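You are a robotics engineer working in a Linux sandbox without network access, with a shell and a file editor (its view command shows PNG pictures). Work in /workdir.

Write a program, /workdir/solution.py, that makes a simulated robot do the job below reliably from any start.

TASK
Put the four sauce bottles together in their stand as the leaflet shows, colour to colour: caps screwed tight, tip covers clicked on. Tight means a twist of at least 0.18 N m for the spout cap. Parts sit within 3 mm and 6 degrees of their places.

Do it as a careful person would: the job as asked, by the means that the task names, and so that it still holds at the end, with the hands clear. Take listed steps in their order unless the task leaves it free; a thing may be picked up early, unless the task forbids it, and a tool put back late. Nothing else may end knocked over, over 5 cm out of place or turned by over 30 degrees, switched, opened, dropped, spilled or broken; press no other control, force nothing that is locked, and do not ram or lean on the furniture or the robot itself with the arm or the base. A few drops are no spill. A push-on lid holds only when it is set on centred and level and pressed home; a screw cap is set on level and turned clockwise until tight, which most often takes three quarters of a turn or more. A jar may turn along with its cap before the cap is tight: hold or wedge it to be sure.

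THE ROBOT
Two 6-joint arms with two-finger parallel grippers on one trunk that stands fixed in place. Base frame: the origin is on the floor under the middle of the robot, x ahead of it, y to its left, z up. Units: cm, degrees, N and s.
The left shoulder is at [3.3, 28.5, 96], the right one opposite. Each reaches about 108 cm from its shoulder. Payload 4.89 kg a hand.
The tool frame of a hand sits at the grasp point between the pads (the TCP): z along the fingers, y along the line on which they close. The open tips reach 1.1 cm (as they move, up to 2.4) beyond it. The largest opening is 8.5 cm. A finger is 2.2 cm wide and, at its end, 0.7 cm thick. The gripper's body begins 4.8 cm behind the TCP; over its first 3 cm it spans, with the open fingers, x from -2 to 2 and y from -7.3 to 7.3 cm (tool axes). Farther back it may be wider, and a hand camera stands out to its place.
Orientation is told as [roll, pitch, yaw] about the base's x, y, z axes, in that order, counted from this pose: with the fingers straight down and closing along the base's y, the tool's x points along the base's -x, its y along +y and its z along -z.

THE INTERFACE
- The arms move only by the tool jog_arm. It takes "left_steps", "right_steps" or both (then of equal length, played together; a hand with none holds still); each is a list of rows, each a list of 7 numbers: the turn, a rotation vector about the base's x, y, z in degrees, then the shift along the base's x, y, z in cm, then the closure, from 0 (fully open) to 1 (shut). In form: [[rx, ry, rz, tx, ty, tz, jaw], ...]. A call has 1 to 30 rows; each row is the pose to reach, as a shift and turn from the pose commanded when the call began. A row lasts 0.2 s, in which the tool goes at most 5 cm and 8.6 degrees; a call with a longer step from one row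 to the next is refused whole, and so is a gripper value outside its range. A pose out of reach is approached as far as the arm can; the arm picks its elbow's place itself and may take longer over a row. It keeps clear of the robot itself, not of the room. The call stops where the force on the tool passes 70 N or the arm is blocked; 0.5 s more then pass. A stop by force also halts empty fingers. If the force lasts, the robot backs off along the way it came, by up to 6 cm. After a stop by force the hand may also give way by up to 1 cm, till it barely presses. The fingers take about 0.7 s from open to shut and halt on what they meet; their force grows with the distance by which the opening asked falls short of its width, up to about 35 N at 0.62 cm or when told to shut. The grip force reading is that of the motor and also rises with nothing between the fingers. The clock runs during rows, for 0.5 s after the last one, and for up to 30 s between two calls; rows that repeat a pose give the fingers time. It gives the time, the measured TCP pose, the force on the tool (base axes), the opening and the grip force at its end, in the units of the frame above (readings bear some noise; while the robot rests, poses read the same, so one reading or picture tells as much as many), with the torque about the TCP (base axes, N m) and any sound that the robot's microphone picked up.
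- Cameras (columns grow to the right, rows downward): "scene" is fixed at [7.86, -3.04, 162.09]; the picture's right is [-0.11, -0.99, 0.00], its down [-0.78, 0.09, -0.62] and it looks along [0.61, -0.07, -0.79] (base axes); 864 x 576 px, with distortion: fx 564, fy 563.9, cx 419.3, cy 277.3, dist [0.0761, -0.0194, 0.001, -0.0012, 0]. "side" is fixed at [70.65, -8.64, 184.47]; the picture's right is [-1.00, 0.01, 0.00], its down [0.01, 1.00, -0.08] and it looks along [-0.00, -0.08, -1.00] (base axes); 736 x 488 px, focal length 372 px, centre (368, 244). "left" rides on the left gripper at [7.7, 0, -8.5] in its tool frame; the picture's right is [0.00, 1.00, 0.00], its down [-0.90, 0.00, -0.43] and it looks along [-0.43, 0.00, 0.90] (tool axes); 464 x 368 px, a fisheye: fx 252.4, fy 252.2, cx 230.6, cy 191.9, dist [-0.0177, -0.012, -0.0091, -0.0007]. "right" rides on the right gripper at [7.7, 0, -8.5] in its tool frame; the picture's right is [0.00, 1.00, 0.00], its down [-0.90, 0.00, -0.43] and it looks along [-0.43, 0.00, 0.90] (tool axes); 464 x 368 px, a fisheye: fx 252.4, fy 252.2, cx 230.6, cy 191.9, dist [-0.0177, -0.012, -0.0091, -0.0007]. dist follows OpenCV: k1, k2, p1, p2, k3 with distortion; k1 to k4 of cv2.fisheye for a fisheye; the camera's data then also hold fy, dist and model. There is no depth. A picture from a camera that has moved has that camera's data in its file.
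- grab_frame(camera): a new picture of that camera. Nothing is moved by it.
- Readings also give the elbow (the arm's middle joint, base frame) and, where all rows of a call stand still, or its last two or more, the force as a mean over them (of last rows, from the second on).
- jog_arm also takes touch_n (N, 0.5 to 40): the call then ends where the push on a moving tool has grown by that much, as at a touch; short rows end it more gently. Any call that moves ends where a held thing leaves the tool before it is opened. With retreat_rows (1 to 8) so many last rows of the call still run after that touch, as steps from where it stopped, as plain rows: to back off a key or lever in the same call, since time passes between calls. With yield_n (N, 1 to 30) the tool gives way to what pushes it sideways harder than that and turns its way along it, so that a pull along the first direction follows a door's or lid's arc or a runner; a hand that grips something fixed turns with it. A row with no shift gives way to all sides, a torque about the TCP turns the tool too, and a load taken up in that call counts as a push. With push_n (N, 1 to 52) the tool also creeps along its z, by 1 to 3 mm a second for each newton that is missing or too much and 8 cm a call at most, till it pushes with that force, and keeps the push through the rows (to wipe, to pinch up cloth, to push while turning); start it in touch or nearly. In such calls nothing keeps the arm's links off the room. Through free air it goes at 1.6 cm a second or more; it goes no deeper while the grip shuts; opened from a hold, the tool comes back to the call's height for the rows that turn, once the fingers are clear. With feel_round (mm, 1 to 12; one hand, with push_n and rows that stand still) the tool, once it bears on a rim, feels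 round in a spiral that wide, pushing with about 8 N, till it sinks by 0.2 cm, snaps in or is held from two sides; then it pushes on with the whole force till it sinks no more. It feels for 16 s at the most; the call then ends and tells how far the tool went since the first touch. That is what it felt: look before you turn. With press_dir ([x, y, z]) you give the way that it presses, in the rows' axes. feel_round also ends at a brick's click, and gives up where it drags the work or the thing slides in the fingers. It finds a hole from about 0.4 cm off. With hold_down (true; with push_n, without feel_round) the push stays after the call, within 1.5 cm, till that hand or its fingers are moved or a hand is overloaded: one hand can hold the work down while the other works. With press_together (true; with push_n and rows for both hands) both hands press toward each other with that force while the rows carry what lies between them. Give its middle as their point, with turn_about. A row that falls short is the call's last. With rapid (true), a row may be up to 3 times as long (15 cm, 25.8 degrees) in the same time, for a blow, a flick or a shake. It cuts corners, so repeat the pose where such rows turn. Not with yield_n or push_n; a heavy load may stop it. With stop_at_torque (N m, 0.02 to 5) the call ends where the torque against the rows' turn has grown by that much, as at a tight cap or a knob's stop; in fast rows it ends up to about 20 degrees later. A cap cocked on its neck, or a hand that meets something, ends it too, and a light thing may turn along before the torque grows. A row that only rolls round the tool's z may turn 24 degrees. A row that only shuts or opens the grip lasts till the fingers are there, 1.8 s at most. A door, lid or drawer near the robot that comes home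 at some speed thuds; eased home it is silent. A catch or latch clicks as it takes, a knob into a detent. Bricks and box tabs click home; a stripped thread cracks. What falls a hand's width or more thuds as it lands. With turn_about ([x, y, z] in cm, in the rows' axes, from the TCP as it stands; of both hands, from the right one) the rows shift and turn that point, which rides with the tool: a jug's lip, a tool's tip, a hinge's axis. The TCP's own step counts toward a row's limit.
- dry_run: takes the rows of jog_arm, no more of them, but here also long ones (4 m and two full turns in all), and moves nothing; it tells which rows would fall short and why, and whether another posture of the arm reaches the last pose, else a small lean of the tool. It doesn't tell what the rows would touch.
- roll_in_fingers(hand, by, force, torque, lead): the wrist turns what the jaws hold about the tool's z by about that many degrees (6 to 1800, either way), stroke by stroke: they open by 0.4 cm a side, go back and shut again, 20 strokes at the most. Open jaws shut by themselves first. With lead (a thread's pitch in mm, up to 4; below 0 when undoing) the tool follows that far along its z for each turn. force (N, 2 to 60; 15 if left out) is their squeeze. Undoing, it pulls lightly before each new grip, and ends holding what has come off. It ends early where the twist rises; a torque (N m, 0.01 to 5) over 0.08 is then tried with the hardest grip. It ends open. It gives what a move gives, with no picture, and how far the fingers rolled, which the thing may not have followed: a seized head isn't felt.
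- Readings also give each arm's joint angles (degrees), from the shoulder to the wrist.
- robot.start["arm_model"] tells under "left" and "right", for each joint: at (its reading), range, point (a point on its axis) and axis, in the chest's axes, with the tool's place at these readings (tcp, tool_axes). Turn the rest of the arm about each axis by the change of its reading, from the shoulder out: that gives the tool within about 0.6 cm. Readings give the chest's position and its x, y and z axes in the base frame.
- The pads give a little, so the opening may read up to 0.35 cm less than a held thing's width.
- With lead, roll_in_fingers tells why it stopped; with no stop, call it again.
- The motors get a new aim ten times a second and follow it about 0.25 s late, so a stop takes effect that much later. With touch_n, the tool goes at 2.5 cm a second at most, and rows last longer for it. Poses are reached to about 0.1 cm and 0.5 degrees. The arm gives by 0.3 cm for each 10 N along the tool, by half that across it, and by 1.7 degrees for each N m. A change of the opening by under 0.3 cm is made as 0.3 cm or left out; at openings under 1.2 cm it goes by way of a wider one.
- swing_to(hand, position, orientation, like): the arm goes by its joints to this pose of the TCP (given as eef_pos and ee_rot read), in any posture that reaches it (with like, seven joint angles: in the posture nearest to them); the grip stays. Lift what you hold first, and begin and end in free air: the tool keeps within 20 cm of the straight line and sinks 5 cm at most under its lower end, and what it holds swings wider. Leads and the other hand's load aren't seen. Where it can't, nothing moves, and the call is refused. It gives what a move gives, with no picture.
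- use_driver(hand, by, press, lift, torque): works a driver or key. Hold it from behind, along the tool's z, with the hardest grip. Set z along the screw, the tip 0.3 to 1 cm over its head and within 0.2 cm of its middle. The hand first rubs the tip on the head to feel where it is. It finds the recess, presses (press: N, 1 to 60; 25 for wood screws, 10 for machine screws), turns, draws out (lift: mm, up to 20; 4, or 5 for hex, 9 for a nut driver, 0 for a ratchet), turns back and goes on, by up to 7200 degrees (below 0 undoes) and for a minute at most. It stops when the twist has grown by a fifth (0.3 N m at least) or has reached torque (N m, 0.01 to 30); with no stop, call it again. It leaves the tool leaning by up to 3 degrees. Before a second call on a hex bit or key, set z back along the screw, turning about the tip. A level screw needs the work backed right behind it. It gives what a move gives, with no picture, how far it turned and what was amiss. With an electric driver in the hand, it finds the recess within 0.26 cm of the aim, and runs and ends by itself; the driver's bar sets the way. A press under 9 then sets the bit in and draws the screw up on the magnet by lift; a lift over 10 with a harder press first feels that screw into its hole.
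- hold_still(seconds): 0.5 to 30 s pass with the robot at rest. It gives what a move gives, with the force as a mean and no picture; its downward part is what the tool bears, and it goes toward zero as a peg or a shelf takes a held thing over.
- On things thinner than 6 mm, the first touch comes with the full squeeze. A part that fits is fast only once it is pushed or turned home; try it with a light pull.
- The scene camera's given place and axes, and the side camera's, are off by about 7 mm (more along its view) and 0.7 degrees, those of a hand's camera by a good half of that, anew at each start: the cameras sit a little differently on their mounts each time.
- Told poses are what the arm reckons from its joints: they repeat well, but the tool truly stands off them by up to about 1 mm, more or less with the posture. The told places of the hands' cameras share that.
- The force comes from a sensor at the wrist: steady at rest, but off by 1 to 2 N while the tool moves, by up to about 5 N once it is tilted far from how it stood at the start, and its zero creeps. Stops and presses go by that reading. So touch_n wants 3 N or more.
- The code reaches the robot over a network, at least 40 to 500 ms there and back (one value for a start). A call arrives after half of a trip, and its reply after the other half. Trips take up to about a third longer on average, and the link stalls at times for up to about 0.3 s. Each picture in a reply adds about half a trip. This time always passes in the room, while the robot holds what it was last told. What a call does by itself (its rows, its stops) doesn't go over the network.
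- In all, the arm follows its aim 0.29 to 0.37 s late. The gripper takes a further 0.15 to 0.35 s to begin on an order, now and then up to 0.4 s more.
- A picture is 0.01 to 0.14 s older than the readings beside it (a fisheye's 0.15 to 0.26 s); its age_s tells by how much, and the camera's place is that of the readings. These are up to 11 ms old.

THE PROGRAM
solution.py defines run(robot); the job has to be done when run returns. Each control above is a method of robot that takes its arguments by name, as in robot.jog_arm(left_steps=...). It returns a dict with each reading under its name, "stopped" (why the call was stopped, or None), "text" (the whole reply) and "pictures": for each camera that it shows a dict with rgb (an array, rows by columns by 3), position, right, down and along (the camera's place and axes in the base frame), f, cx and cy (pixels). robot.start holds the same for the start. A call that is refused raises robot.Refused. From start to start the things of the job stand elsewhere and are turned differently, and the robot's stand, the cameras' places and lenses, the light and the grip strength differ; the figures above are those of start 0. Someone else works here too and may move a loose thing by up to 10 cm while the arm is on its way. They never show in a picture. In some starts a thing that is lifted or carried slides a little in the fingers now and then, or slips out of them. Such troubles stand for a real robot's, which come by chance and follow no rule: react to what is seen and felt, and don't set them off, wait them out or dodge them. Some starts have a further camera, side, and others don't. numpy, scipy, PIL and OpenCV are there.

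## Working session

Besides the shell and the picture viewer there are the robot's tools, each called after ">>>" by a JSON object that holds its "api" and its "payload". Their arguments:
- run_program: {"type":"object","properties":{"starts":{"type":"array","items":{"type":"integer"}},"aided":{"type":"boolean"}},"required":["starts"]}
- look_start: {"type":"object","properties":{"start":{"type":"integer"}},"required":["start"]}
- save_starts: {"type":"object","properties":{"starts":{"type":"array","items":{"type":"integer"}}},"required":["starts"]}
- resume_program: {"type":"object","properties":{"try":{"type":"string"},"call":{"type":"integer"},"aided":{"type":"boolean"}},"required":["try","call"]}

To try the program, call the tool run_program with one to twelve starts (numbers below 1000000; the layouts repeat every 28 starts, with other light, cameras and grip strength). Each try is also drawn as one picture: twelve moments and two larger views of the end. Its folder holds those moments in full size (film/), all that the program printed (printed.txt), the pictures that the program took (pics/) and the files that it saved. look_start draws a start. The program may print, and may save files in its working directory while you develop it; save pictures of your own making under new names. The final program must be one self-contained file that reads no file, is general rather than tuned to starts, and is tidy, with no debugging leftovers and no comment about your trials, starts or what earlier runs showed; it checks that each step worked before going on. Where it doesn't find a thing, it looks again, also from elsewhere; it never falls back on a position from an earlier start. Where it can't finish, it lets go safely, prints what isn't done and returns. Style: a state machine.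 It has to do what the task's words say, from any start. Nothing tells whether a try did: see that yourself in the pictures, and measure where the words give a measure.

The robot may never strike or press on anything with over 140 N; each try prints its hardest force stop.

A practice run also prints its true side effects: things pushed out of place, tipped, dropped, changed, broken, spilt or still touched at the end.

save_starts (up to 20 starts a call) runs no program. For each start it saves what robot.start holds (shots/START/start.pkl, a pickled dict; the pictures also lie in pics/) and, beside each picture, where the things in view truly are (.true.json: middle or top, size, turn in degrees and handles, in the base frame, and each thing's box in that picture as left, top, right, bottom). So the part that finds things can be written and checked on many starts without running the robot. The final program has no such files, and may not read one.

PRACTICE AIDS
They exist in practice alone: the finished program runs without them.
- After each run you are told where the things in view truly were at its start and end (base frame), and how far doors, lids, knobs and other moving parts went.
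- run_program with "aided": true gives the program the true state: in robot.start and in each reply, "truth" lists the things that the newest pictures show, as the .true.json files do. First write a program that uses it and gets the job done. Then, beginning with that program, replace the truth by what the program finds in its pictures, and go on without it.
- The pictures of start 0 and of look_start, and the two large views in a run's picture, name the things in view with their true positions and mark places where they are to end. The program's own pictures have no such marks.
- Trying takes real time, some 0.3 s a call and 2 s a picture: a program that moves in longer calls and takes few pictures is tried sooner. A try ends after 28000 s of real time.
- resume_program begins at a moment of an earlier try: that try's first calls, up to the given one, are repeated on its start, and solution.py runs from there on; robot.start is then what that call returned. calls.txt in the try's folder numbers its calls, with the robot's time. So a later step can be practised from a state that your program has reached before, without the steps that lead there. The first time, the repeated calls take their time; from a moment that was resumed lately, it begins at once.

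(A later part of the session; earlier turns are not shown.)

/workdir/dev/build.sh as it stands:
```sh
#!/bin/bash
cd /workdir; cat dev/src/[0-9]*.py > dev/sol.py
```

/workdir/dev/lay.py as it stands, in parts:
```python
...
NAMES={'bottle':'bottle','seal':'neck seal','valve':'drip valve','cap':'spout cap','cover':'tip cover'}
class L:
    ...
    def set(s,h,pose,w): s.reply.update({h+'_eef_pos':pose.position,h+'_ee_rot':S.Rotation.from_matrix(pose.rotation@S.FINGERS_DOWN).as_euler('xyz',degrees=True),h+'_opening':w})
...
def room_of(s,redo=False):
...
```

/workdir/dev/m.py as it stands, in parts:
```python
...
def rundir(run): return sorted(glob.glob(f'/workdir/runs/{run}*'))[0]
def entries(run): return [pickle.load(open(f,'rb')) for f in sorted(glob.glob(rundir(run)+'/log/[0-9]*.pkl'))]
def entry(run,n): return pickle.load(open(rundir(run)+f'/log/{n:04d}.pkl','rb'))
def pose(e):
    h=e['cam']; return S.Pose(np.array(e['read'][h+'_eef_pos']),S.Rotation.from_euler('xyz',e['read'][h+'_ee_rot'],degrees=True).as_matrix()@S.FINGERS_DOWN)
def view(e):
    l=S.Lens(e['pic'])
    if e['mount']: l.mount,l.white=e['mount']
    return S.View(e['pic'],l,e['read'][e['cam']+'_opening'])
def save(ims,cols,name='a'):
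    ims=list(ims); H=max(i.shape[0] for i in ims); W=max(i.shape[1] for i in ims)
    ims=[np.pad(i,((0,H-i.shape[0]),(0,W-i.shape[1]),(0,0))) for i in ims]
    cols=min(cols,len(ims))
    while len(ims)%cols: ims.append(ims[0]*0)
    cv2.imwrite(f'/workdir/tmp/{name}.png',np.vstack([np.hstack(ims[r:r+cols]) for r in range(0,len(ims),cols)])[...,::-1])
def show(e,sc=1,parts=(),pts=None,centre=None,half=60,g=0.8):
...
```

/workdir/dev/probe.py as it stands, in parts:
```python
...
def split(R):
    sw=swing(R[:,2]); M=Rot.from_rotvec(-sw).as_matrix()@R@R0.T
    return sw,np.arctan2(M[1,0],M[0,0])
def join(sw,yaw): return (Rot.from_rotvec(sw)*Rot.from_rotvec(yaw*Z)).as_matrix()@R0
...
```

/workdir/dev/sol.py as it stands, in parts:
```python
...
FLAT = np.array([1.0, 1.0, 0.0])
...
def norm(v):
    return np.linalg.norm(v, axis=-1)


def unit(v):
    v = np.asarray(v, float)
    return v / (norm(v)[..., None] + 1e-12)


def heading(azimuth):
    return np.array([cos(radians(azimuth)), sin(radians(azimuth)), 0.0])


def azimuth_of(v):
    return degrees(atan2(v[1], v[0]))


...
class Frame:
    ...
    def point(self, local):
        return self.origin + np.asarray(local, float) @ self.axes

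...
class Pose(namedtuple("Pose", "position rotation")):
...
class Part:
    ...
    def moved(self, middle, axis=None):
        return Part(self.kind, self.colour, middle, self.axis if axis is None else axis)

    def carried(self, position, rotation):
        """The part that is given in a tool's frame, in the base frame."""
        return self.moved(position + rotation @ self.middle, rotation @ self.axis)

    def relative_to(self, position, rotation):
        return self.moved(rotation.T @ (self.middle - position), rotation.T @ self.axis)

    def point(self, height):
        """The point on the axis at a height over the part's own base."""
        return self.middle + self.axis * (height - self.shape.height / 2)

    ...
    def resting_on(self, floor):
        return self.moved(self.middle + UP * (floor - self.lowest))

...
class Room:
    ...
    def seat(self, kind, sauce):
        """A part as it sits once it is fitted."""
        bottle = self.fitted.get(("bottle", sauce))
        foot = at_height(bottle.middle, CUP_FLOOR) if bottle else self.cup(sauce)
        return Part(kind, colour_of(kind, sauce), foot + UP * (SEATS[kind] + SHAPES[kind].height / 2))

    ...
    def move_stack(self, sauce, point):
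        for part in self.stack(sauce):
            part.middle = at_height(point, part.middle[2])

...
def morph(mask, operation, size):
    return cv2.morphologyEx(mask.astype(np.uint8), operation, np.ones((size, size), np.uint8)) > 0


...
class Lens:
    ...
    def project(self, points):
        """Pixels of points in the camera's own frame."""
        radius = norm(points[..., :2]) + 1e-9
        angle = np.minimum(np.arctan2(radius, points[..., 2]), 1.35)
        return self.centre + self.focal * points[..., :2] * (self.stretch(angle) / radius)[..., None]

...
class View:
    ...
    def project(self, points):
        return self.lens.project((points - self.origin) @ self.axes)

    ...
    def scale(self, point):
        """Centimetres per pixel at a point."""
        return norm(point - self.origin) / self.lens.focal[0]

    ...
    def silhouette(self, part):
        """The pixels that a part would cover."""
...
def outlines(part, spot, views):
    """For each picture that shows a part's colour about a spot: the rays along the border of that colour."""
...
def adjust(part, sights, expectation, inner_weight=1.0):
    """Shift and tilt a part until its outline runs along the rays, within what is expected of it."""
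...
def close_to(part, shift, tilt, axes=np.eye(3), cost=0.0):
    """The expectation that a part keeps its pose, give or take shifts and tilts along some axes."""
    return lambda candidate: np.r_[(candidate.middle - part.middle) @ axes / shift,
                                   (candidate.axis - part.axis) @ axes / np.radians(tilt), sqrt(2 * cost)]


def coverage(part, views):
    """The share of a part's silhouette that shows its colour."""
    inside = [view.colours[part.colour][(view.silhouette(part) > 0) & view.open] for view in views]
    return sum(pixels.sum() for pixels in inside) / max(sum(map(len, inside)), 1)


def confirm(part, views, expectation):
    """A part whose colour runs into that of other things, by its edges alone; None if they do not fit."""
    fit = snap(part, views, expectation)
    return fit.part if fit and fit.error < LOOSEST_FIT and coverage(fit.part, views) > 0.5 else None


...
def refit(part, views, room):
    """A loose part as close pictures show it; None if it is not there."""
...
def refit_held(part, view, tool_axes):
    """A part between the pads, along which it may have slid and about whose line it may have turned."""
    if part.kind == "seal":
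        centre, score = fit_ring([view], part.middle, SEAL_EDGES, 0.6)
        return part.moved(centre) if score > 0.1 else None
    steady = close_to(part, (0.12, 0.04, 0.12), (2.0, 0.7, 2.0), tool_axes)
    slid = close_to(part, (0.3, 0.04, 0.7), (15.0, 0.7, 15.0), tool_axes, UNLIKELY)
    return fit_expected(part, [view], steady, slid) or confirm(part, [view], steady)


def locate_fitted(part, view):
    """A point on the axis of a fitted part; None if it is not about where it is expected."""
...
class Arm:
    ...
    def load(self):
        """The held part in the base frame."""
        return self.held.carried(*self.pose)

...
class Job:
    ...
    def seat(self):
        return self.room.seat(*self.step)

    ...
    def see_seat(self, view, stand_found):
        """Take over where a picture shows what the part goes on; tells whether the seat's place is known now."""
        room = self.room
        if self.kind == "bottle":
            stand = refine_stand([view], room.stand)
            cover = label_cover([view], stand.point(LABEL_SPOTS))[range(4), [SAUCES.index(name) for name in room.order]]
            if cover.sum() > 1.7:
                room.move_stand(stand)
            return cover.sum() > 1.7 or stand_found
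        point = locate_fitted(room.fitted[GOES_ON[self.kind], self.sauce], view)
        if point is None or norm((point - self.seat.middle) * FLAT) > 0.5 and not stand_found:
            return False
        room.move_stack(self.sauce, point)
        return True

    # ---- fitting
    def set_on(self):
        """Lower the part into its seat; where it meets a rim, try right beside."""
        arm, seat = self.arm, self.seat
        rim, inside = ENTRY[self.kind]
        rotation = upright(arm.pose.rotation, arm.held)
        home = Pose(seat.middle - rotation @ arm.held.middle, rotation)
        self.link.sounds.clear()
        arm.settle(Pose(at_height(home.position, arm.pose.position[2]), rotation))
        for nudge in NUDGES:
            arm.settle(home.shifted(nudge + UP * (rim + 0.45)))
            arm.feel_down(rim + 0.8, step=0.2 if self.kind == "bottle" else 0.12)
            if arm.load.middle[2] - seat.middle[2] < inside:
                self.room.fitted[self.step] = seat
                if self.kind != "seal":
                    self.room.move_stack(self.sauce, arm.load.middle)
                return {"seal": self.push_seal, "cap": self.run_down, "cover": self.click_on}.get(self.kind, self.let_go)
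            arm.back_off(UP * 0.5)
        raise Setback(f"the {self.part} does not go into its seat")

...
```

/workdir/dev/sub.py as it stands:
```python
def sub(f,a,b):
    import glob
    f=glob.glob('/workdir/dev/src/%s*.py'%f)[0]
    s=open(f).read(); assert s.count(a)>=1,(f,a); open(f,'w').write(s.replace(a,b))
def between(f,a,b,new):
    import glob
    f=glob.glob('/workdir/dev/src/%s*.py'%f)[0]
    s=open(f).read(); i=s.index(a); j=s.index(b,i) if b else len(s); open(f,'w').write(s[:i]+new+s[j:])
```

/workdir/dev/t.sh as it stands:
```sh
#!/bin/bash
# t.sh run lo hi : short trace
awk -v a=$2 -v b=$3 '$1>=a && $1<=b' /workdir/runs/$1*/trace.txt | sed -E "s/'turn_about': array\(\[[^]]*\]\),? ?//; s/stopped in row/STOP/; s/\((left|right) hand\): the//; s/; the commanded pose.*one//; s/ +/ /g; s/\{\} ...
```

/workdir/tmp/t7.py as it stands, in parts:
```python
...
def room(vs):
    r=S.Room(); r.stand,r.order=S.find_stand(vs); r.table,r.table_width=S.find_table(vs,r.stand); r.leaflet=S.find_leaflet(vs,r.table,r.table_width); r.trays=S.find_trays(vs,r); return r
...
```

View /workdir/runs/037_start42/film.png

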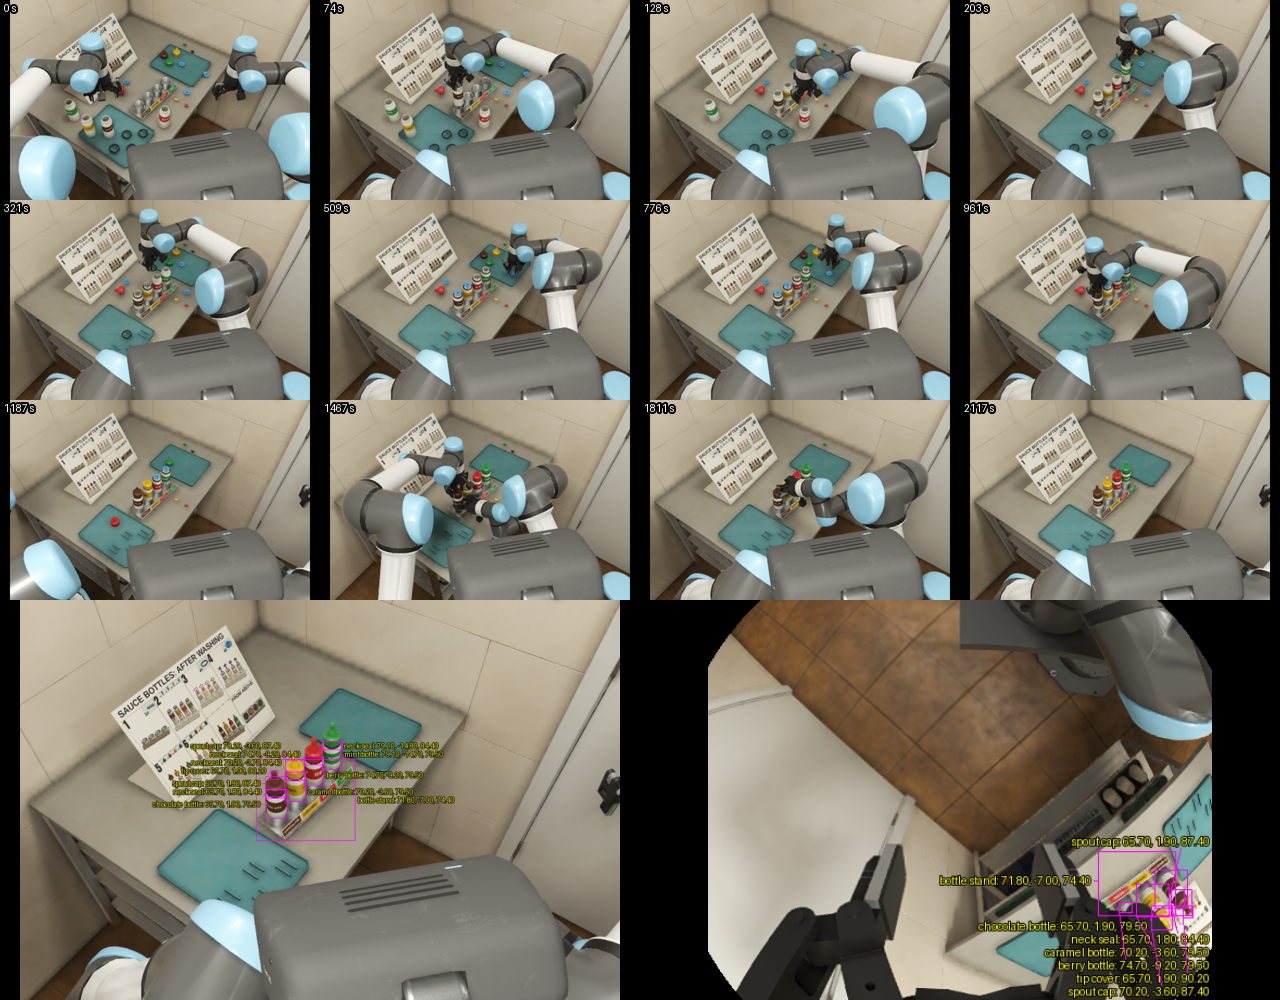

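```bash
cd /workdir/dev && cat > /tmp/q.py <<'E'
import sys; sys.path.insert(0,'/workdir/dev')
from m import *
ims=[]
for s in (29,31,38,42):
  E=entries('037_start%d'%s)
  for i,e in enumerate(E):
    if (e['state'],e['kind'])==('bring','cover') and E[i-1]['state']!='bring':
        v=view(e); P=pose(e); load=e['held'].carried(*P); h=S.refit_held(load,v,P.rotation)
        r=h and h.relative_to(*P)
        print(s,e['n'],e['cam'],e['sauce'],'prior',e['held'].middle,e['held'].axis,'fit',r and (r.middle,r.axis),'cov %.2f'%S.coverage(load,[v]))
        if e['sauce']=='brown' or (s,e['sauce'])==(38,'yellow'):
            ims.append(show(e,5,[h or load],centre=load.middle,half=30))
            e2=dict(e,pic=dict(e['pic'],rgb=(v.colours[e['sauce']][...,None]*120+v.tints[e['sauce']][...,None]*60+v.open[...,None]*60*np.ones(3)).astype('u1'))); ims.append(show(e2,5,centre=load.middle,half=30))
save(ims,6)
E
python /tmp/q.py; for s in 29 31 38 42; do python - <<E
import re
n=0;out=[]
for l in open('../runs/037_start$s/trace.txt'):
    st=l.split()[1]
    if st=='set_on':
        n+='touch_n' in l
    elif n: out.append(f'{st[:5]}{n}'); n=0
print($s,' '.join(out))
E
done
```

```text
29 614 right brown prior [0.73 0.   2.07] [ 0.71 -0.   -0.71] fit (array([0.78, 0.06, 2.11]), array([ 0.7 ,  0.  , -0.71])) cov 0.18
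29 656 right yellow prior [ 0.73 -0.    2.07] [ 0.71  0.   -0.71] fit (array([0.7 , 0.01, 2.13]), array([ 0.67, -0.  , -0.74])) cov 0.95
29 685 right red prior [0.76 0.   2.05] [ 0.61 -0.   -0.79] fit (array([0.77, 0.05, 2.04]), array([ 0.6,  0. , -0.8])) cov 0.99
29 711 right green prior [-0.81  0.    1.96] [-0.79 -0.   -0.61] fit (array([-0.88,  0.04,  2.11]), array([-0.81, -0.  , -0.59])) cov 0.82
31 630 right brown prior [-0.81  0.    1.96] [-0.79  0.   -0.61] fit (array([-0.85,  0.06,  2.1 ]), array([-0.8,  0. , -0.6])) cov 0.80
31 661 right yellow prior [0.73 0.   2.07] [ 0.71  0.   -0.71] fit (array([0.68, 0.01, 2.06]), array([ 0.7 , -0.  , -0.71])) cov 0.75
31 701 right red prior [0.73 0.   2.07] [ 0.71  0.   -0.71] fit (array([0.74, 0.02, 2.08]), array([ 0.7 , -0.  , -0.71])) cov 0.92
31 727 right green prior [0.73 0.   2.07] [ 0.71 -0.   -0.71] fit (array([0.69, 0.05, 2.15]), array([ 0.66,  0.  , -0.75])) cov 0.87
38 547 right brown prior [0.73 0.   2.07] [ 0.71 -0.   -0.71] fit None cov 0.38
38 565 right brown prior [0.73 0.   2.07] [ 0.71 -0.   -0.71] fit None cov 0.42
38 583 right brown prior [0.73 0.   2.07] [ 0.71 -0.   -0.71] fit None cov 0.44
38 607 left brown prior [-0.73  0.    2.07] [-0.71 -0.   -0.71] fit (array([-0.86,  0.01,  2.21]), array([-0.74, -0.  , -0.67])) cov 0.87
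38 667 right yellow prior [-0.81  0.    1.96] [-0.79  0.   -0.61] fit (array([-0.82,  0.02,  2.08]), array([-0.79, -0.  , -0.61])) cov 0.89
38 749 right yellow prior [0.73 0.   2.07] [ 0.71 -0.   -0.71] fit (array([0.9 , 0.02, 2.08]), array([ 0.75, -0.01, -0.66])) cov 0.79
38 796 right red prior [-0.73  0.    2.07] [-0.71 -0.   -0.71] fit (array([-0.74,  0.03,  2.25]), array([-0.75,  0.  , -0.66])) cov 0.44
38 845 right green prior [0.   0.   1.92] [ 0.  0. -1.] fit (array([0.  , 0.07, 1.96]), array([ 0.01,  0.  , -1.  ])) cov 0.88
42 754 right brown prior [0.73 0.   2.07] [ 0.71 -0.   -0.71] fit None cov 0.46
42 772 right brown prior [0.73 0.   2.07] [ 0.71  0.   -0.71] fit None cov 0.40
42 794 right brown prior [-0.81  0.    1.96] [-0.79  0.   -0.61] fit (array([-0.89,  0.05,  2.11]), array([-0.8,  0. , -0.6])) cov 0.90
42 833 right yellow prior [0.73 0.   2.07] [ 0.71 -0.   -0.71] fit (array([0.82, 0.06, 2.02]), array([ 0.73,  0.  , -0.68])) cov 0.68
42 866 right red prior [-0.81  0.    1.96] [-0.79  0.   -0.61] fit (array([-0.89,  0.04,  2.12]), array([-0.8,  0. , -0.6])) cov 0.86
42 930 right green prior [0.81 0.   1.96] [ 0.79 -0.   -0.61] fit (array([0.98, 0.05, 1.91]), array([ 0.82, -0.01, -0.57])) cov 0.82
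29 let_g1 let_g1 let_g1 let_g1 push_1 push_1 push_1 push_1 let_g1 let_g1 let_g1 let_g1 run_d1 run_d1 run_d1 run_d1 click1 click1 click1 click2
31 let_g1 let_g1 let_g1 let_g1 push_1 push_1 push_1 push_1 let_g1 let_g1 let_g1 let_g1 run_d1 run_d1 run_d1 run_d1 click2 click1 click1 click1
38 let_g1 let_g1 let_g1 let_g1 push_1 push_1 push_1 push_1 let_g1 let_g1 let_g1 let_g1 run_d1 run_d1 run_d1 run_d1 click5 recov13 click2 click2 click1
42 let_g1 let_g1 let_g1 let_g1 push_1 push_1 push_1 push_1 let_g1 let_g1 recov13 recov13 let_g1 let_g1 run_d1 run_d1 run_d1 run_d1 click5 click2 click8 click2
```

View /workdir/tmp/a.png

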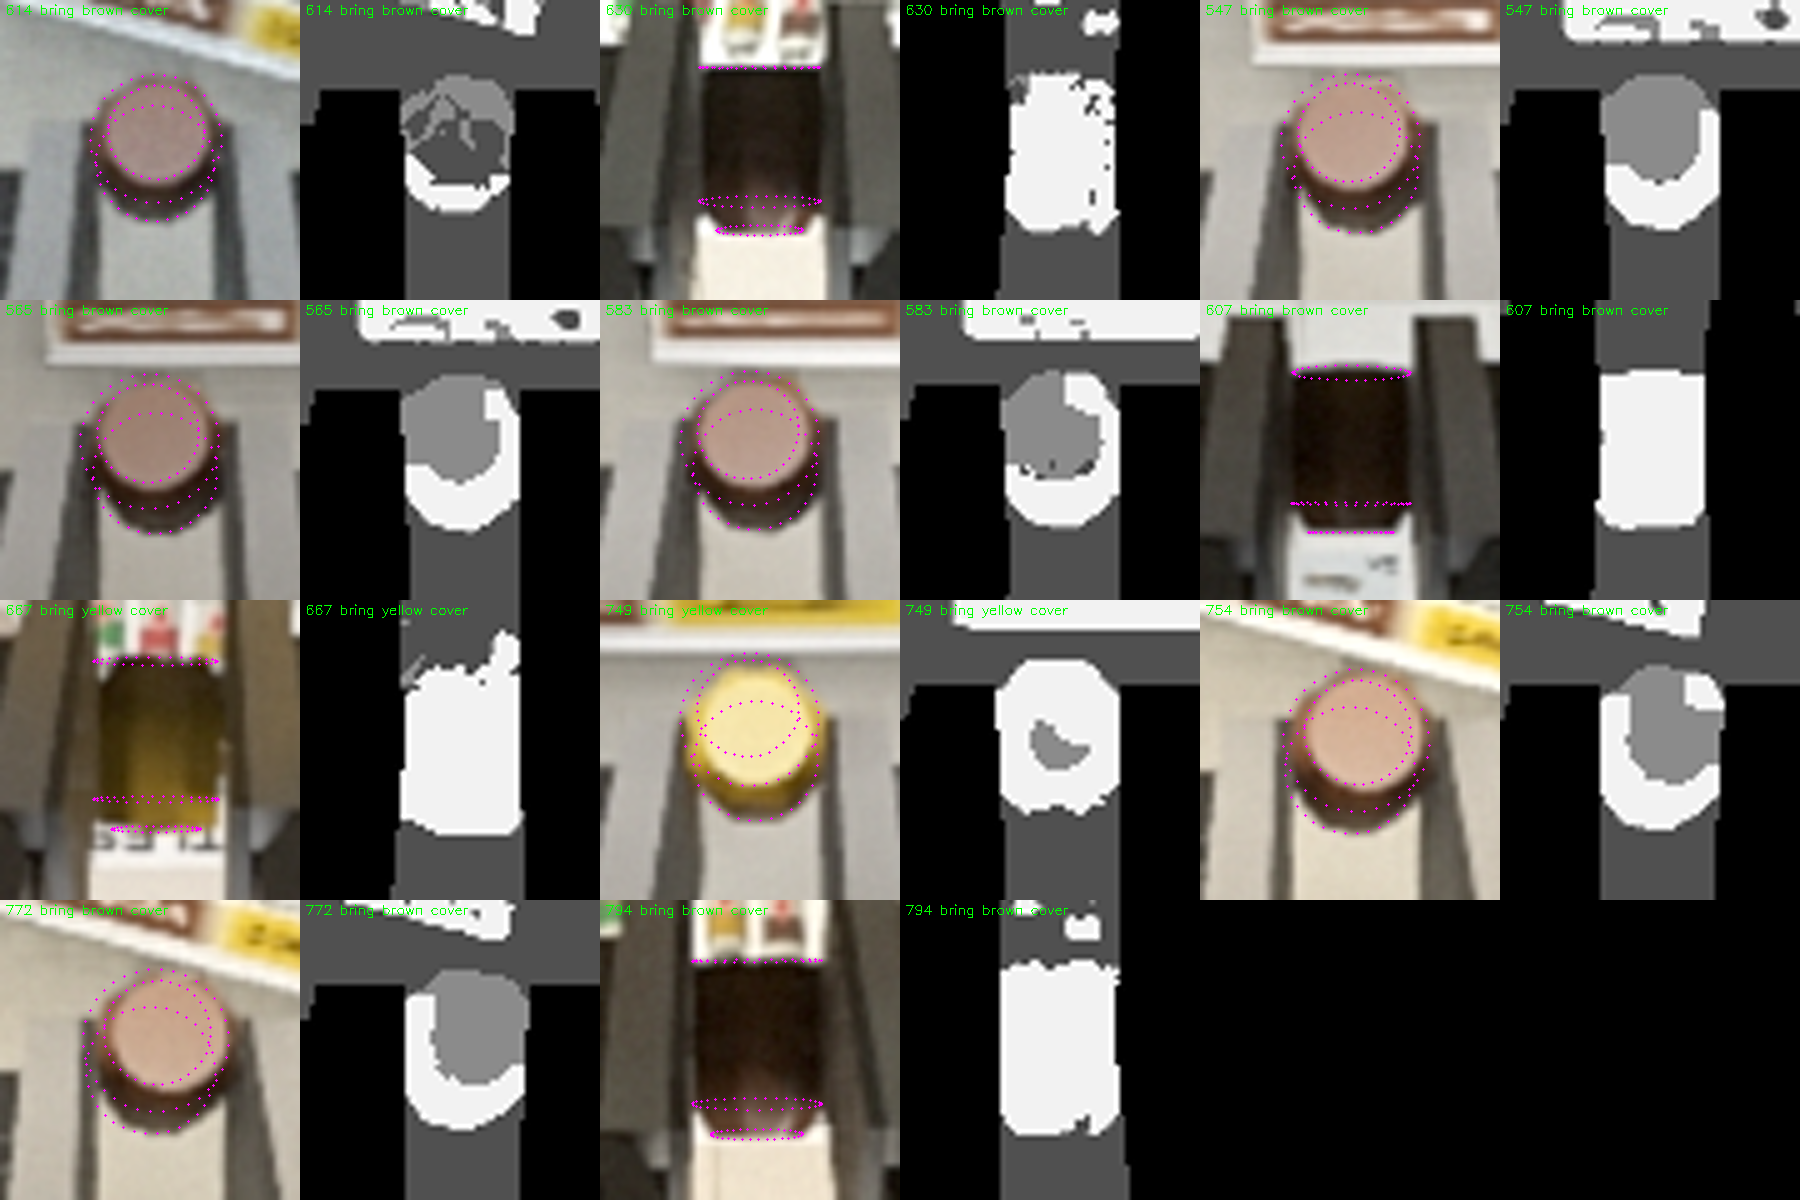

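```bash
cd /workdir/dev && cat > /tmp/q.py <<'E'
import sys,re; sys.path.insert(0,'/workdir/dev')
from m import *
TRUE={31:[(59.0,1.2),(63.9,-3.9),(69.0,-8.9),(73.9,-14.1)],38:[(66.1,-5.9),(71.1,-11.0),(76.1,-16.0),(81.1,-21.0)],42:[(65.7,1.9),(70.2,-3.6),(74.7,-9.2),(79.1,-14.7)],29:[(66.0,16.7),(70.7,11.4),(75.5,6.1),(80.3,0.8)]}
for s in (29,31,38,42):
  E=entries('037_start%d'%s); L=open(rundir('037_start%d'%s)+'/trace.txt').read().splitlines()
  for i,e in enumerate(E):
    if (e['state'],e['kind'])==('bring','cover') and E[i-1]['state']=='bring' and E[i+1]['state']!='bring':
        v=view(e); P=pose(e); true=np.r_[TRUE[s][S.SAUCES.index(e['sauce'])],0]
        cap=e['room'].fitted['cap',e['sauce']]; f=S.locate_fitted(cap,v)
        ax=np.array([S.unit(P.rotation[:,2]*S.FLAT) if P.lean>5 else -P.rotation[:,0],P.rotation[:,1]])
        T=[]
        for l in L[e['n']:]:
            if l.split()[1]!='set_on': break
            if 'touch_n' in l:
                a,b=re.findall(r'-> (\[.*?\]) (\[.*?\])',l)[0]; T.append(S.Pose(np.array(eval(a)),S.Rotation.from_euler('xyz',eval(b),degrees=True).as_matrix()@S.FINGERS_DOWN))
        ok=l.split()[1]=='click_on'; prior=E[i-1]['held']
        at=lambda h,p: ax@((h.carried(*p).point(0)-true)*S.FLAT)
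        print(s,e['n'],e['cam'][0],e['sauce'][:3],'under' if P.rotation[2,0]<-0.3 else 'over ','stack',ax@((cap.middle-true)*S.FLAT),'seen',ax@((f-true)*S.FLAT),'n',len(T),'first',at(e['held'],T[0]),'success' if ok else 'FAIL   ',at(e['held'],T[-1]),'by prior',at(prior,T[-1]))
E
python /tmp/q.py
```

```text
29 616 r bro over  stack [-0.09 -0.1 ] seen [-0.14  0.07] n 1 first [-0.11  0.08] success [-0.11  0.08] by prior [-0.18  0.03]
29 658 r yel over  stack [-0.04  0.04] seen [-0.13  0.1 ] n 1 first [-0.16  0.15] success [-0.16  0.15] by prior [-0.21  0.14]
29 687 r red over  stack [0.01 0.01] seen [-0.12  0.1 ] n 1 first [-0.08  0.12] success [-0.08  0.12] by prior [-0.08  0.07]
29 713 r gre under stack [ 0.07 -0.04] seen [-0.17  0.06] n 2 first [-0.22  0.07] success [ 0.01 -0.01] by prior [-0.13 -0.05]
31 632 r bro under stack [-0.08  0.02] seen [-0.15  0.08] n 2 first [-0.14  0.12] success [-0.01 -0.05] by prior [-0.14 -0.11]
31 663 r yel over  stack [-0.09  0.02] seen [-0.08  0.03] n 1 first [-0.1   0.02] success [-0.1   0.02] by prior [-0.06  0.02]
31 703 r red over  stack [ 0.01 -0.13] seen [-0.11 -0.01] n 1 first [-0.09 -0.01] success [-0.09 -0.01] by prior [-0.11 -0.03]
31 729 r gre over  stack [ 0.02 -0.03] seen [-0.05  0.02] n 1 first [-0.02  0.03] success [-0.02  0.03] by prior [-0.1  -0.02]
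38 609 l bro under stack [-0.02  0.1 ] seen [-0.01  0.06] n 5 first [0.01 0.04] success [0.15 0.06] by prior [0.01 0.05]
38 669 r yel under stack [-0.13  0.1 ] seen [-0.22  0.16] n 13 first [-0.16  0.17] FAIL    [-0.18 -0.16] by prior [-0.29 -0.19]
38 751 r yel over  stack [-0.22 -0.16] seen [-0.18 -0.03] n 2 first [-0.16 -0.1 ] success [-0.06  0.07] by prior [-0.12  0.04]
38 798 r red under stack [0.01 0.13] seen [-0.13  0.2 ] n 2 first [-0.09  0.17] success [0.05 0.06] by prior [-0.03  0.03]
38 847 r gre over  stack [-0.05  0.05] seen [-0.06  0.12] n 1 first [-0.04  0.11] success [-0.04  0.11] by prior [-0.04  0.05]
42 796 r bro under stack [-0.02 -0.02] seen [-0.12  0.03] n 5 first [-0.16  0.05] success [0.03 0.12] by prior [-0.12  0.07]
42 835 r yel over  stack [ 0.   -0.13] seen [-0.07  0.03] n 2 first [-0.14  0.05] success [0.1  0.09] by prior [0.11 0.03]
42 868 r red under stack [0.04 0.06] seen [-0.1   0.12] n 8 first [-0.03  0.15] success [0.21 0.07] by prior [0.05 0.02]
42 932 r gre over  stack [ 0.01 -0.01] seen [-0.09  0.11] n 2 first [-0.15  0.1 ] success [0.03 0.16] by prior [0.02 0.1 ]
```

```bash
cd /workdir/dev && python - <<'E'
from sub import *
sub('5_','''    inside = [view.colours[part.colour][(view''','''    inside = [view.tints[part.colour][(view''')
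sub('5_','coverage(fit.part, views) > 0.5 else None','coverage(fit.part, views) > 0.45 else None')
sub('5_','''    steady = close_to(part, (0.12, 0.04, 0.12), (2.0, 0.7, 2.0), tool_axes)
''','''    sight = unit(part.middle - view.origin)
    steady = close_to(part, (0.12, 0.04, 0.02), (1.5, 0.7, 1.5),
                      np.array([np.cross(tool_axes[:, 1], sight), tool_axes[:, 1], sight]).T)
''')
sub('8_','''        room.move_stack(self.sauce, point)
        return True
''','''        sight, shift = unit(point - view.origin) * FLAT, (point - self.seat.middle) * FLAT
        if self.kind == "cover" and norm(shift) < 0.5:  # a view from the side tells little about distance
            point = point - sight * (sight @ shift)
        room.move_stack(self.sauce, point)
        return True
''')
E
./build.sh; cat > /tmp/q.py <<'E'
import sys; sys.path.insert(0,'/workdir/dev')
from m import *
ims=[]
E=[e for e in entries('037_start42') if 214<e['n']<380]
for i,e in enumerate(E):
    p=e['held'].carried(*pose(e)) if e['held'] else E[i+1]['part'] if i+1<len(E) and e['state']=='find_part' else e['part']
    print(e['n'],e['state'],p.middle,'%.0f'%p.tilt)
    ims.append(show(e,2.5,[p],centre=p.middle,half=60))
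save(ims,6)
E
python /tmp/q.py; ./t.sh 037_start42 218 238 150 | cut -d' ' -f1,2,11-
```

```text
216 find_part [ 83.33 -39.24  73.19] 145
218 pick_up [ 83.33 -39.24  73.19] 145
232 find_part [ 85.08 -31.92  73.59] 0
234 pick_up [ 85.08 -31.92  73.59] 0
241 find_part [ 84.71 -28.07  73.58] 0
243 pick_up [ 84.71 -28.07  73.58] 0
251 bring [76.6  -7.49 91.  ] 0
302 find_part [ 85.37 -31.6   73.59] 0
304 pick_up [ 85.37 -31.6   73.59] 0
311 bring [76.53 -7.55 90.99] 0
362 find_part [ 84.88 -26.35  73.74] 136
364 pick_up [ 84.88 -26.35  73.74] 136
376 find_part [ 85.51 -29.94  73.6 ] 1
378 pick_up [ 85.51 -29.94  73.6 ] 1
218 pick_up
219 pick_up 0.44] -> [84.38, -37.84, 82.81] [-0.3, 30.0, 51.0] F [0.4, 0.2, -1.5] T [-0.07, 0.09, -0.06] w 4.84
220 pick_up -3.33 0.44] -> [84.33, -37.91, 79.45] [0.2, 30.2, 51.8] F [1.1, 0.5, -1.7] T [-0.13, 0.19, -0.08] w 4.84 t
221 pick_up -4.32 0.44] {'touch_n': 6.0} -> [83.63, -38.78, 75.17] [0.0, 29.7, 51.2] F [1.0, 0.5, -1.1] T [-0.09, 0.
222 pick_up 1.] -> [83.63, -38.77, 75.19] [0.0, 29.7, 51.2] F [1.0, 0.5, -0.9] T [-0.08, 0.16, -0.08] w 3.51 t 476.7
223 pick_up 1. ] -> [84.36, -37.87, 79.51] [0.0, 29.8, 51.2] F [0.7, 0.4, -1.8] T [-0.12, 0.14, -0.07] w 3.51 t 478.4
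224 set_aside 0.49 1. ] -> [84.98, -31.06, 79.97] [-0.3, -55.1, 80.4] F [-0.6, -2.0, -0.6] T [0.26, -0.05, 0.14] w 
225 set_aside 1. ] -> [84.98, -31.06, 79.97] [-0.3, -55.1, 80.4] F [-0.6, -2.0, -0.8] T [0.28, -0.05, 0.14] w 3.51
226 set_aside -3.3 1. ] {'touch_n': 4} -> [84.95, -31.06, 76.73] [-0.2, -55.1, 79.8] F [-0.8, -2.0, -0.6] T [0.24, -0.08, 0.13]
227 set_aside -2.2 1. ] {'touch_n': 4} -> [84.95, -31.07, 75.11] [-0.2, -55.1, 79.8] F [-0.5, -2.1, 0.1] T [0.34, -0.09, 0.16]
228 set_aside 0.44] -> [84.95, -31.07, 75.11] [-0.2, -55.1, 79.8] F [-0.7, -2.4, -0.7] T [0.32, -0.09, 0.15] w 4.76 t 492.4
229 set_aside 3.99 0.44] -> [84.54, -33.09, 79.06] [-0.2, -55.1, 79.8] F [-0.5, -2.4, -0.9] T [0.32, -0.06, 0.14] w 4.76 t 
230 find_part 0.3 ] -> [86.3, -29.09, 82.41] [0.3, -0.1, 0.0] F [0.3, -0.3, -1.4] T [0.07, 0.04, 0.01] w 5.95 t
231 find_part 0.3 ] -> [86.28, -29.18, 82.4] [-0.1, 0.5, 0.0] F [0.4, 0.0, -1.4] T [0.03, 0.04, 0.01] w 5.95 t 501
232 find_part
233 pick_up -1.71 0.65] -> [85.12, -31.89, 80.67] [0.1, -0.1, 0.0] F [-0.1, -0.3, -1.1] T [0.08, -0.01, 0.0] w 2.96 t 5
234 pick_up
235 pick_up 0.65] -> [84.66, -31.49, 80.69] [0.0, -0.1, 0.5] F [0.5, -0.2, -1.2] T [0.06, 0.07, 0.0] w 2.96 t 506.2
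236 pick_up 0.65] {'touch_n': 6.0} -> [84.68, -31.5, 76.26] [0.1, 0.0, 0.0] F [0.1, -0.3, -1.0] T [0.07, -0.01, 0.0
237 pick_up 1.] -> [84.74, -31.62, 76.73] [-0.6, -0.1, 0.0] F [-0.9, -4.3, 8.5] T [-0.18, 0.03, -0.02] w 1.77 t 511.3
238 recover 0.65] -> [84.76, -31.78, 77.02] [-1.3, -0.3, -0.1] F [0.2, -0.4, -1.2] T [0.08, 0.04, 0.01] w 2.96 t 514.4
```

View /workdir/tmp/a.png

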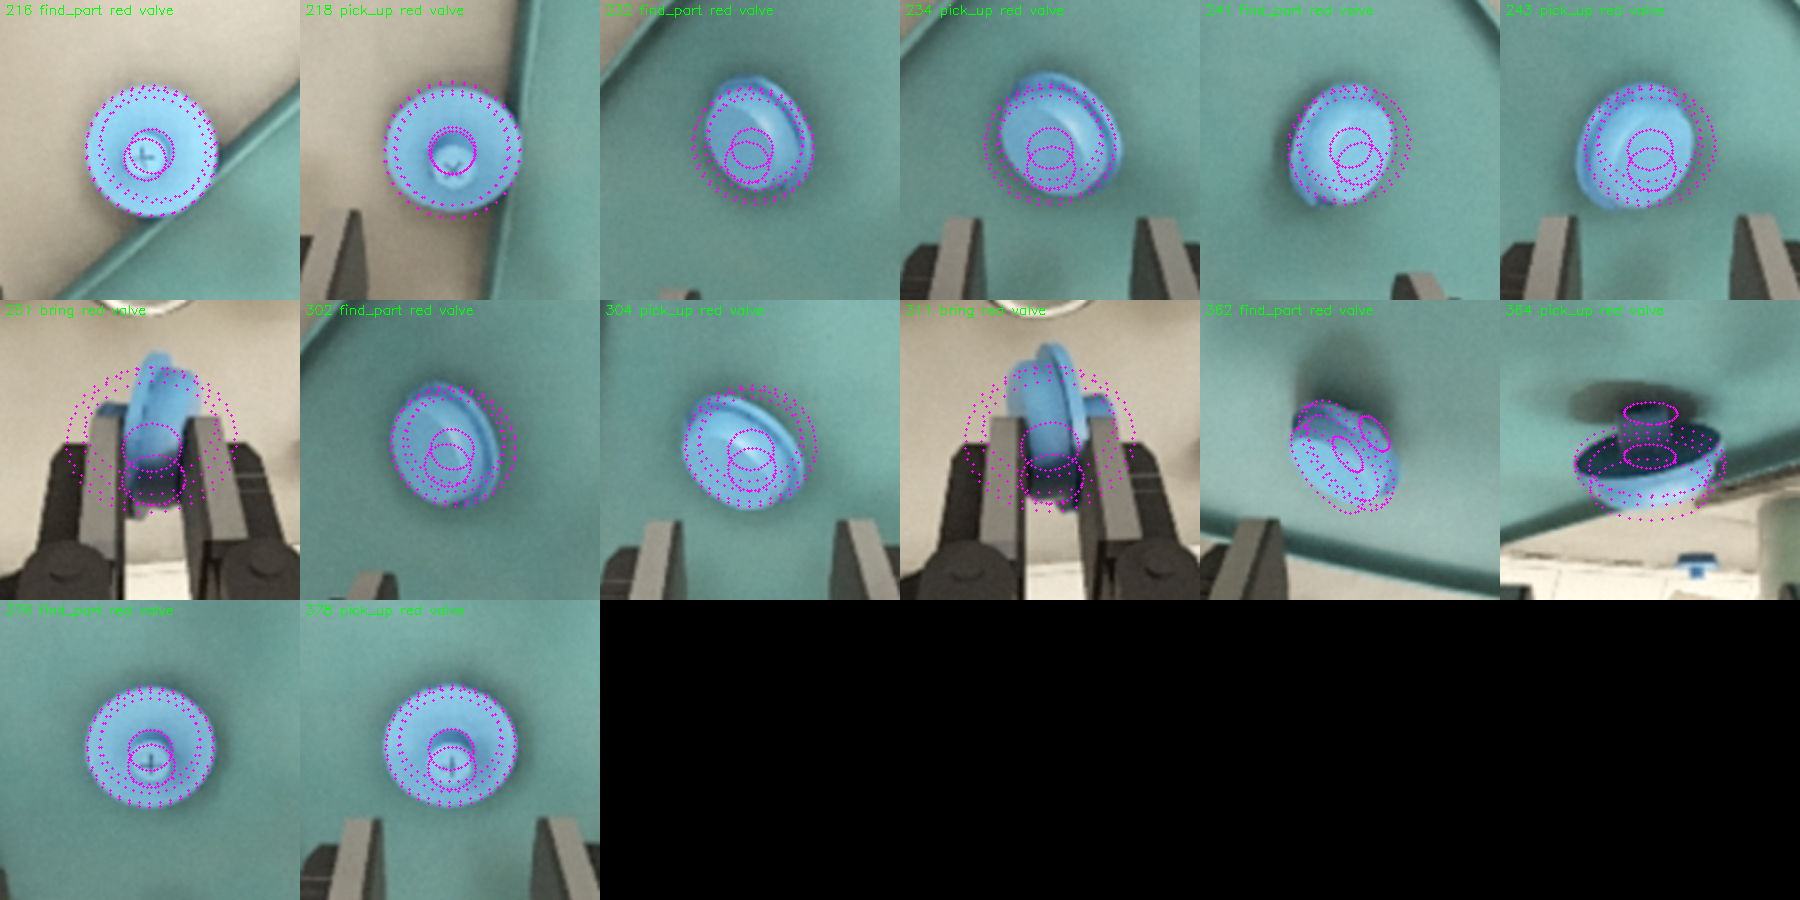

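```bash
cd /workdir/dev && cat > /tmp/q.py <<'E'
import sys; sys.path.insert(0,'/workdir/dev')
from m import *
old=S.match
def spy(part,sights,ex):
    r=S.adjust(part,sights,ex,inner_weight=0.4); f=old(part,sights,ex); print('     start %.0f -> tilt %.0f az %.0f'%(part.tilt,f.part.tilt,S.azimuth_of(f.part.axis)),f.part.middle,'cost %.1f (rough %.1f) err %.2f (rough %.2f)'%(f.cost,r.cost,f.error,r.error)); return f
S.match=spy
for run,ns in (('037_start42',([216],[218,216],[232],[234,232],[241],[302],[304,302],[362],[376])),):
  for n in ns:
    E=[entry(run,k) for k in n]; e=E[0]; print(n)
    p=e['part']; V=[view(x) for x in E]; e['room'].loose=[q for q in e['room'].loose if S.norm(q.middle-p.middle)>0.1]
    f=S.refit(p,V,e['room']); print('  =>',f and (f.middle,f.tilt))
E
python /tmp/q.py
```

```text
[216]
     start 0 -> tilt 2 az 180 [ 83.4  -39.24  73.06] cost 28.6 (rough 16.0) err 1.22 (rough 1.22)
     start 135 -> tilt 135 az -6 [ 83.35 -39.23  73.17] cost 23.4 (rough 12.3) err 0.64 (rough 0.64)
     start 180 -> tilt 179 az 14 [ 83.32 -39.22  73.01] cost 25.2 (rough 13.2) err 0.59 (rough 0.59)
     start 135 -> tilt 145 az -14 [ 83.33 -39.24  73.19] cost 14.4 (rough 7.6) err 0.18 (rough 0.18)
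     start 179 -> tilt 167 az 46 [ 83.3  -39.2   73.12] cost 14.8 (rough 7.8) err 0.19 (rough 0.19)
  => (array([ 83.33, -39.24,  73.19]), 144.99300425369262)
[218, 216]
     start 0 -> tilt 3 az -168 [ 83.47 -39.24  73.15] cost 60.6 (rough 31.8) err 1.07 (rough 1.07)
     start 135 -> tilt 135 az -5 [ 83.41 -39.22  73.14] cost 35.9 (rough 16.1) err 0.63 (rough 0.51)
     start 180 -> tilt 178 az 25 [ 83.33 -39.21  73.03] cost 39.0 (rough 19.6) err 0.53 (rough 0.51)
     start 135 -> tilt 153 az 1 [ 83.45 -39.21  72.9 ] cost 29.1 (rough 12.5) err 0.44 (rough 0.32)
     start 178 -> tilt 166 az 48 [ 83.32 -39.19  73.1 ] cost 17.8 (rough 8.8) err 0.20 (rough 0.17)
  => (array([ 83.32, -39.19,  73.1 ]), 166.19917652508363)
[232]
     start 0 -> tilt 0 az -52 [ 85.08 -31.92  73.58] cost 15.4 (rough 4.9) err 0.80 (rough 0.46)
     start 135 -> tilt 137 az 102 [ 84.46 -31.45  73.73] cost 20.0 (rough 7.4) err 0.63 (rough 0.34)
     start 180 -> tilt 179 az -170 [ 84.6  -31.72  73.57] cost 28.1 (rough 10.7) err 0.92 (rough 0.52)
  => (array([ 85.08, -31.92,  73.59]), 0.46380637025535654)
[234, 232]
     start 0 -> tilt 1 az -49 [ 84.7  -31.48  73.59] cost 35.9 (rough 16.1) err 0.77 (rough 0.65)
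     start 135 -> tilt 134 az -57 [ 84.77 -31.84  73.77] cost 38.4 (rough 16.0) err 0.73 (rough 0.51)
     start 180 -> tilt 179 az 140 [ 84.48 -31.41  73.56] cost 41.4 (rough 17.3) err 0.75 (rough 0.54)
  => (array([ 84.7 , -31.48,  73.59]), 0.6876935212790726)
[241]
     start 0 -> tilt 0 az 62 [ 84.71 -28.07  73.58] cost 15.3 (rough 5.4) err 0.78 (rough 0.49)
     start 135 -> tilt 136 az -150 [ 84.45 -28.73  73.73] cost 31.4 (rough 12.1) err 1.13 (rough 0.66)
     start 180 -> tilt 180 az -179 [ 84.74 -29.58  73.58] cost 47.9 (rough 29.8) err 1.88 (rough 1.88)
  => (array([ 84.71, -28.07,  73.58]), 0.3731159441520402)
[302]
     start 0 -> tilt 0 az -46 [ 85.37 -31.6   73.58] cost 15.9 (rough 6.1) err 0.75 (rough 0.54)
     start 135 -> tilt 135 az -149 [ 85.05 -31.11  73.76] cost 42.0 (rough 24.8) err 1.57 (rough 1.57)
     start 180 -> tilt 179 az -176 [ 85.1  -31.71  73.56] cost 27.2 (rough 10.5) err 0.88 (rough 0.49)
  => (array([ 85.37, -31.6 ,  73.59]), 0.48544205001789353)
[304, 302]
     start 0 -> tilt 1 az -49 [ 85.4  -31.66  73.57] cost 37.9 (rough 17.0) err 0.81 (rough 0.69)
     start 135 -> tilt 134 az -62 [ 85.35 -31.94  73.77] cost 42.5 (rough 17.6) err 0.81 (rough 0.58)
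     start 180 -> tilt 179 az 138 [ 85.15 -31.49  73.57] cost 40.4 (rough 17.6) err 0.68 (rough 0.54)
  => (array([ 85.4 , -31.66,  73.59]), 0.5595193071272301)
[362]
     start 0 -> tilt 0 az -71 [ 84.83 -27.09  73.59] cost 38.8 (rough 22.0) err 1.69 (rough 1.69)
     start 135 -> tilt 136 az -100 [ 84.88 -26.35  73.73] cost 21.6 (rough 9.5) err 0.65 (rough 0.48)
     start 180 -> tilt 180 az -11 [ 84.88 -25.76  73.59] cost 27.2 (rough 9.5) err 0.97 (rough 0.43)
  => (array([ 84.88, -26.35,  73.74]), 135.5985536350369)
[376]
     start 0 -> tilt 1 az 133 [ 85.51 -29.94  73.62] cost 3.4 (rough 1.7) err 0.20 (rough 0.20)
     start 135 -> tilt 135 az -57 [ 85.43 -29.82  73.71] cost 13.7 (rough 5.0) err 0.45 (rough 0.19)
     start 180 -> tilt 180 az 134 [ 85.43 -29.81  73.55] cost 12.6 (rough 5.4) err 0.26 (rough 0.12)
  => (array([ 85.51, -29.94,  73.6 ]), 0.8759358355976947)
```

```bash
cd /workdir/dev && cat > /tmp/q.py <<'E'
import sys; sys.path.insert(0,'/workdir/dev')
from lay import *
from collections import defaultdict
D=defaultdict(list)
for s in range(28,56):
    r,T=room_of(s)
    for t in T:
        k=[k for k,n in NAMES.items() if t['name'].endswith(n)]
        if k: D[k[0],int(round(t['tilt']/3)*3)].append(s)
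for k in sorted(D): print(k,len(D[k]),sorted(set(D[k])) if len(D[k])<12 else '')
# slit response
def slit(v,p):
    m=S.morph(v.silhouette(p)>0,cv2.MORPH_ERODE,int(1.1/v.scale(p.middle))|1)&v.open
    s=0.12/v.scale(p.middle); L=v.light
    g=lambda s: cv2.GaussianBlur(L,(0,0),s)
    G=g(s); xx=cv2.Sobel(G,-1,2,0)/4; yy=cv2.Sobel(G,-1,0,2)/4; xy=cv2.Sobel(G,-1,1,1)/4
    R=((xx+yy)/2-np.hypot((xx-yy)/2,xy))*s*s*100
    R=np.where(m,R,0); y,x=np.unravel_index(R.argmax(),R.shape)
    return R.max(),S.norm(v.project(p.top)-[x,y])*v.scale(p.top)
for run in ('037_start42','037_start31','037_start38','037_start29'):
    E=entries(run); out=[]
    for i,e in enumerate(E):
        if e['kind']=='valve' and e['state'] in('find_part','pick_up'):
            p=E[i+1]['part'] if e['state']=='find_part' else e['part']
            out.append('%d t%.0f: %.2f %.2f'%(e['n'],p.tilt,*slit(view(e),p)))
    print(run,' | '.join(out))
E
python /tmp/q.py
```

```text
('bottle', 0) 112 
('cap', 0) 21 
('cap', 90) 18 
('cap', 102) 1 [39]
('cap', 120) 16 
('cover', 90) 28 
('seal', 0) 112 
('valve', 0) 110 
('valve', 18) 2 [31, 42]
037_start42 183 t1: 8.70 0.05 | 185 t1: 7.26 0.03 | 199 t1: 7.58 0.05 | 201 t1: 7.68 0.03 | 216 t145: 5.66 0.05 | 218 t145: 6.28 0.50 | 232 t0: 0.65 1.33 | 234 t0: 0.54 1.12 | 241 t0: 0.21 0.80 | 243 t0: 0.46 0.70 | 302 t0: 1.03 1.27 | 304 t0: 2.05 1.35 | 362 t136: 0.36 1.17 | 364 t136: 2.50 1.33 | 376 t1: 7.56 0.01 | 378 t1: 5.15 0.07 | 395 t0: 5.86 0.08 | 397 t0: 6.50 0.12 | 410 t1: 6.81 0.05 | 412 t1: 8.69 0.08
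037_start31 190 t1: 5.88 0.05 | 192 t1: 6.31 0.05 | 206 t0: 2.75 0.10 | 208 t0: 6.95 0.05 | 224 t142: 7.31 0.08 | 226 t142: 6.12 0.54 | 239 t1: 5.73 0.03 | 241 t1: 5.70 0.02 | 255 t0: 5.40 0.08 | 257 t0: 6.18 0.07 | 271 t136: 0.29 0.51 | 273 t136: 0.45 1.01 | 285 t1: 7.37 0.04 | 287 t1: 8.05 0.05
037_start38 176 t1: 5.31 0.03 | 178 t1: 6.60 0.09 | 192 t0: 5.98 0.05 | 194 t0: 6.95 0.07 | 208 t0: 6.20 0.05 | 210 t0: 5.45 0.08 | 226 t0: 8.43 0.07 | 228 t0: 6.17 0.04
037_start29 185 t1: 4.50 0.05 | 187 t1: 6.95 0.05 | 203 t0: 6.73 0.05 | 205 t0: 6.52 0.05 | 220 t1: 5.36 0.06 | 222 t1: 7.41 0.10 | 236 t0: 5.99 0.13 | 238 t0: 8.65 0.12 | 250 t0: 5.19 0.10 | 252 t0: 7.33 0.05
```

```bash
cd /workdir/dev && cat > /tmp/q.py <<'E'
import sys; sys.path.insert(0,'/workdir/dev')
from m import *
ims=[]
for run,n in (('037_start42',[234,232]),('037_start42',[243,241]),('037_start42',[304,302]),('037_start42',[364,362]),('037_start31',[273,271])):
    E=[entry(run,k) for k in n]; V=[view(x) for x in E]; p=E[0]['part']; si=S.outlines(p,p.middle,V); R=[]
    for az in range(0,360,45):
        g=p.moved(p.middle,S.heading(az)*0.7-S.UP*0.7).resting_on(72.6)
        f=S.adjust(g,si,lambda c:np.r_[(c.lowest-72.6)/0.1]); R.append(f)
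    R.sort(key=lambda f:f.cost)
    print(n,[('%.0f/%.0f c%.1f e%.2f'%(f.part.tilt,S.azimuth_of(f.part.axis),f.cost,f.error)) for f in R[:5]],R[0].part.middle)
    ims+=[show(e,3,[R[0].part],centre=p.middle,half=45) for e in E]
save(ims,6)
E
python /tmp/q.py
```

```text
[234, 232] ['143/108 c4.4 e0.23', '143/106 c4.4 e0.23', '144/109 c4.9 e0.25', '126/-49 c24.8 e0.93', '128/-52 c25.5 e0.94'] [ 84.47 -31.51  73.63]
[243, 241] ['144/-92 c3.5 e0.20', '144/-93 c3.7 e0.20', '160/-108 c22.0 e0.85', '122/54 c24.2 e0.91', '139/-49 c24.9 e0.96'] [ 84.47 -28.64  73.65]
[304, 302] ['144/93 c5.3 e0.30', '143/91 c5.7 e0.31', '159/106 c20.0 e0.78', '144/72 c20.2 e0.78', '109/-64 c20.3 e0.79'] [ 85.08 -31.56  73.72]
[364, 362] ['142/-82 c13.6 e0.54', '142/-82 c13.6 e0.54', '145/-90 c18.4 e0.79', '169/18 c27.9 e1.04', '163/20 c34.3 e1.28'] [ 84.96 -26.36  73.59]
[273, 271] ['143/58 c5.3 e0.30', '143/59 c5.3 e0.30', '145/62 c6.7 e0.34', '148/26 c21.8 e0.83', '136/-87 c23.2 e0.91'] [ 78.02 -31.65  73.7 ]
```

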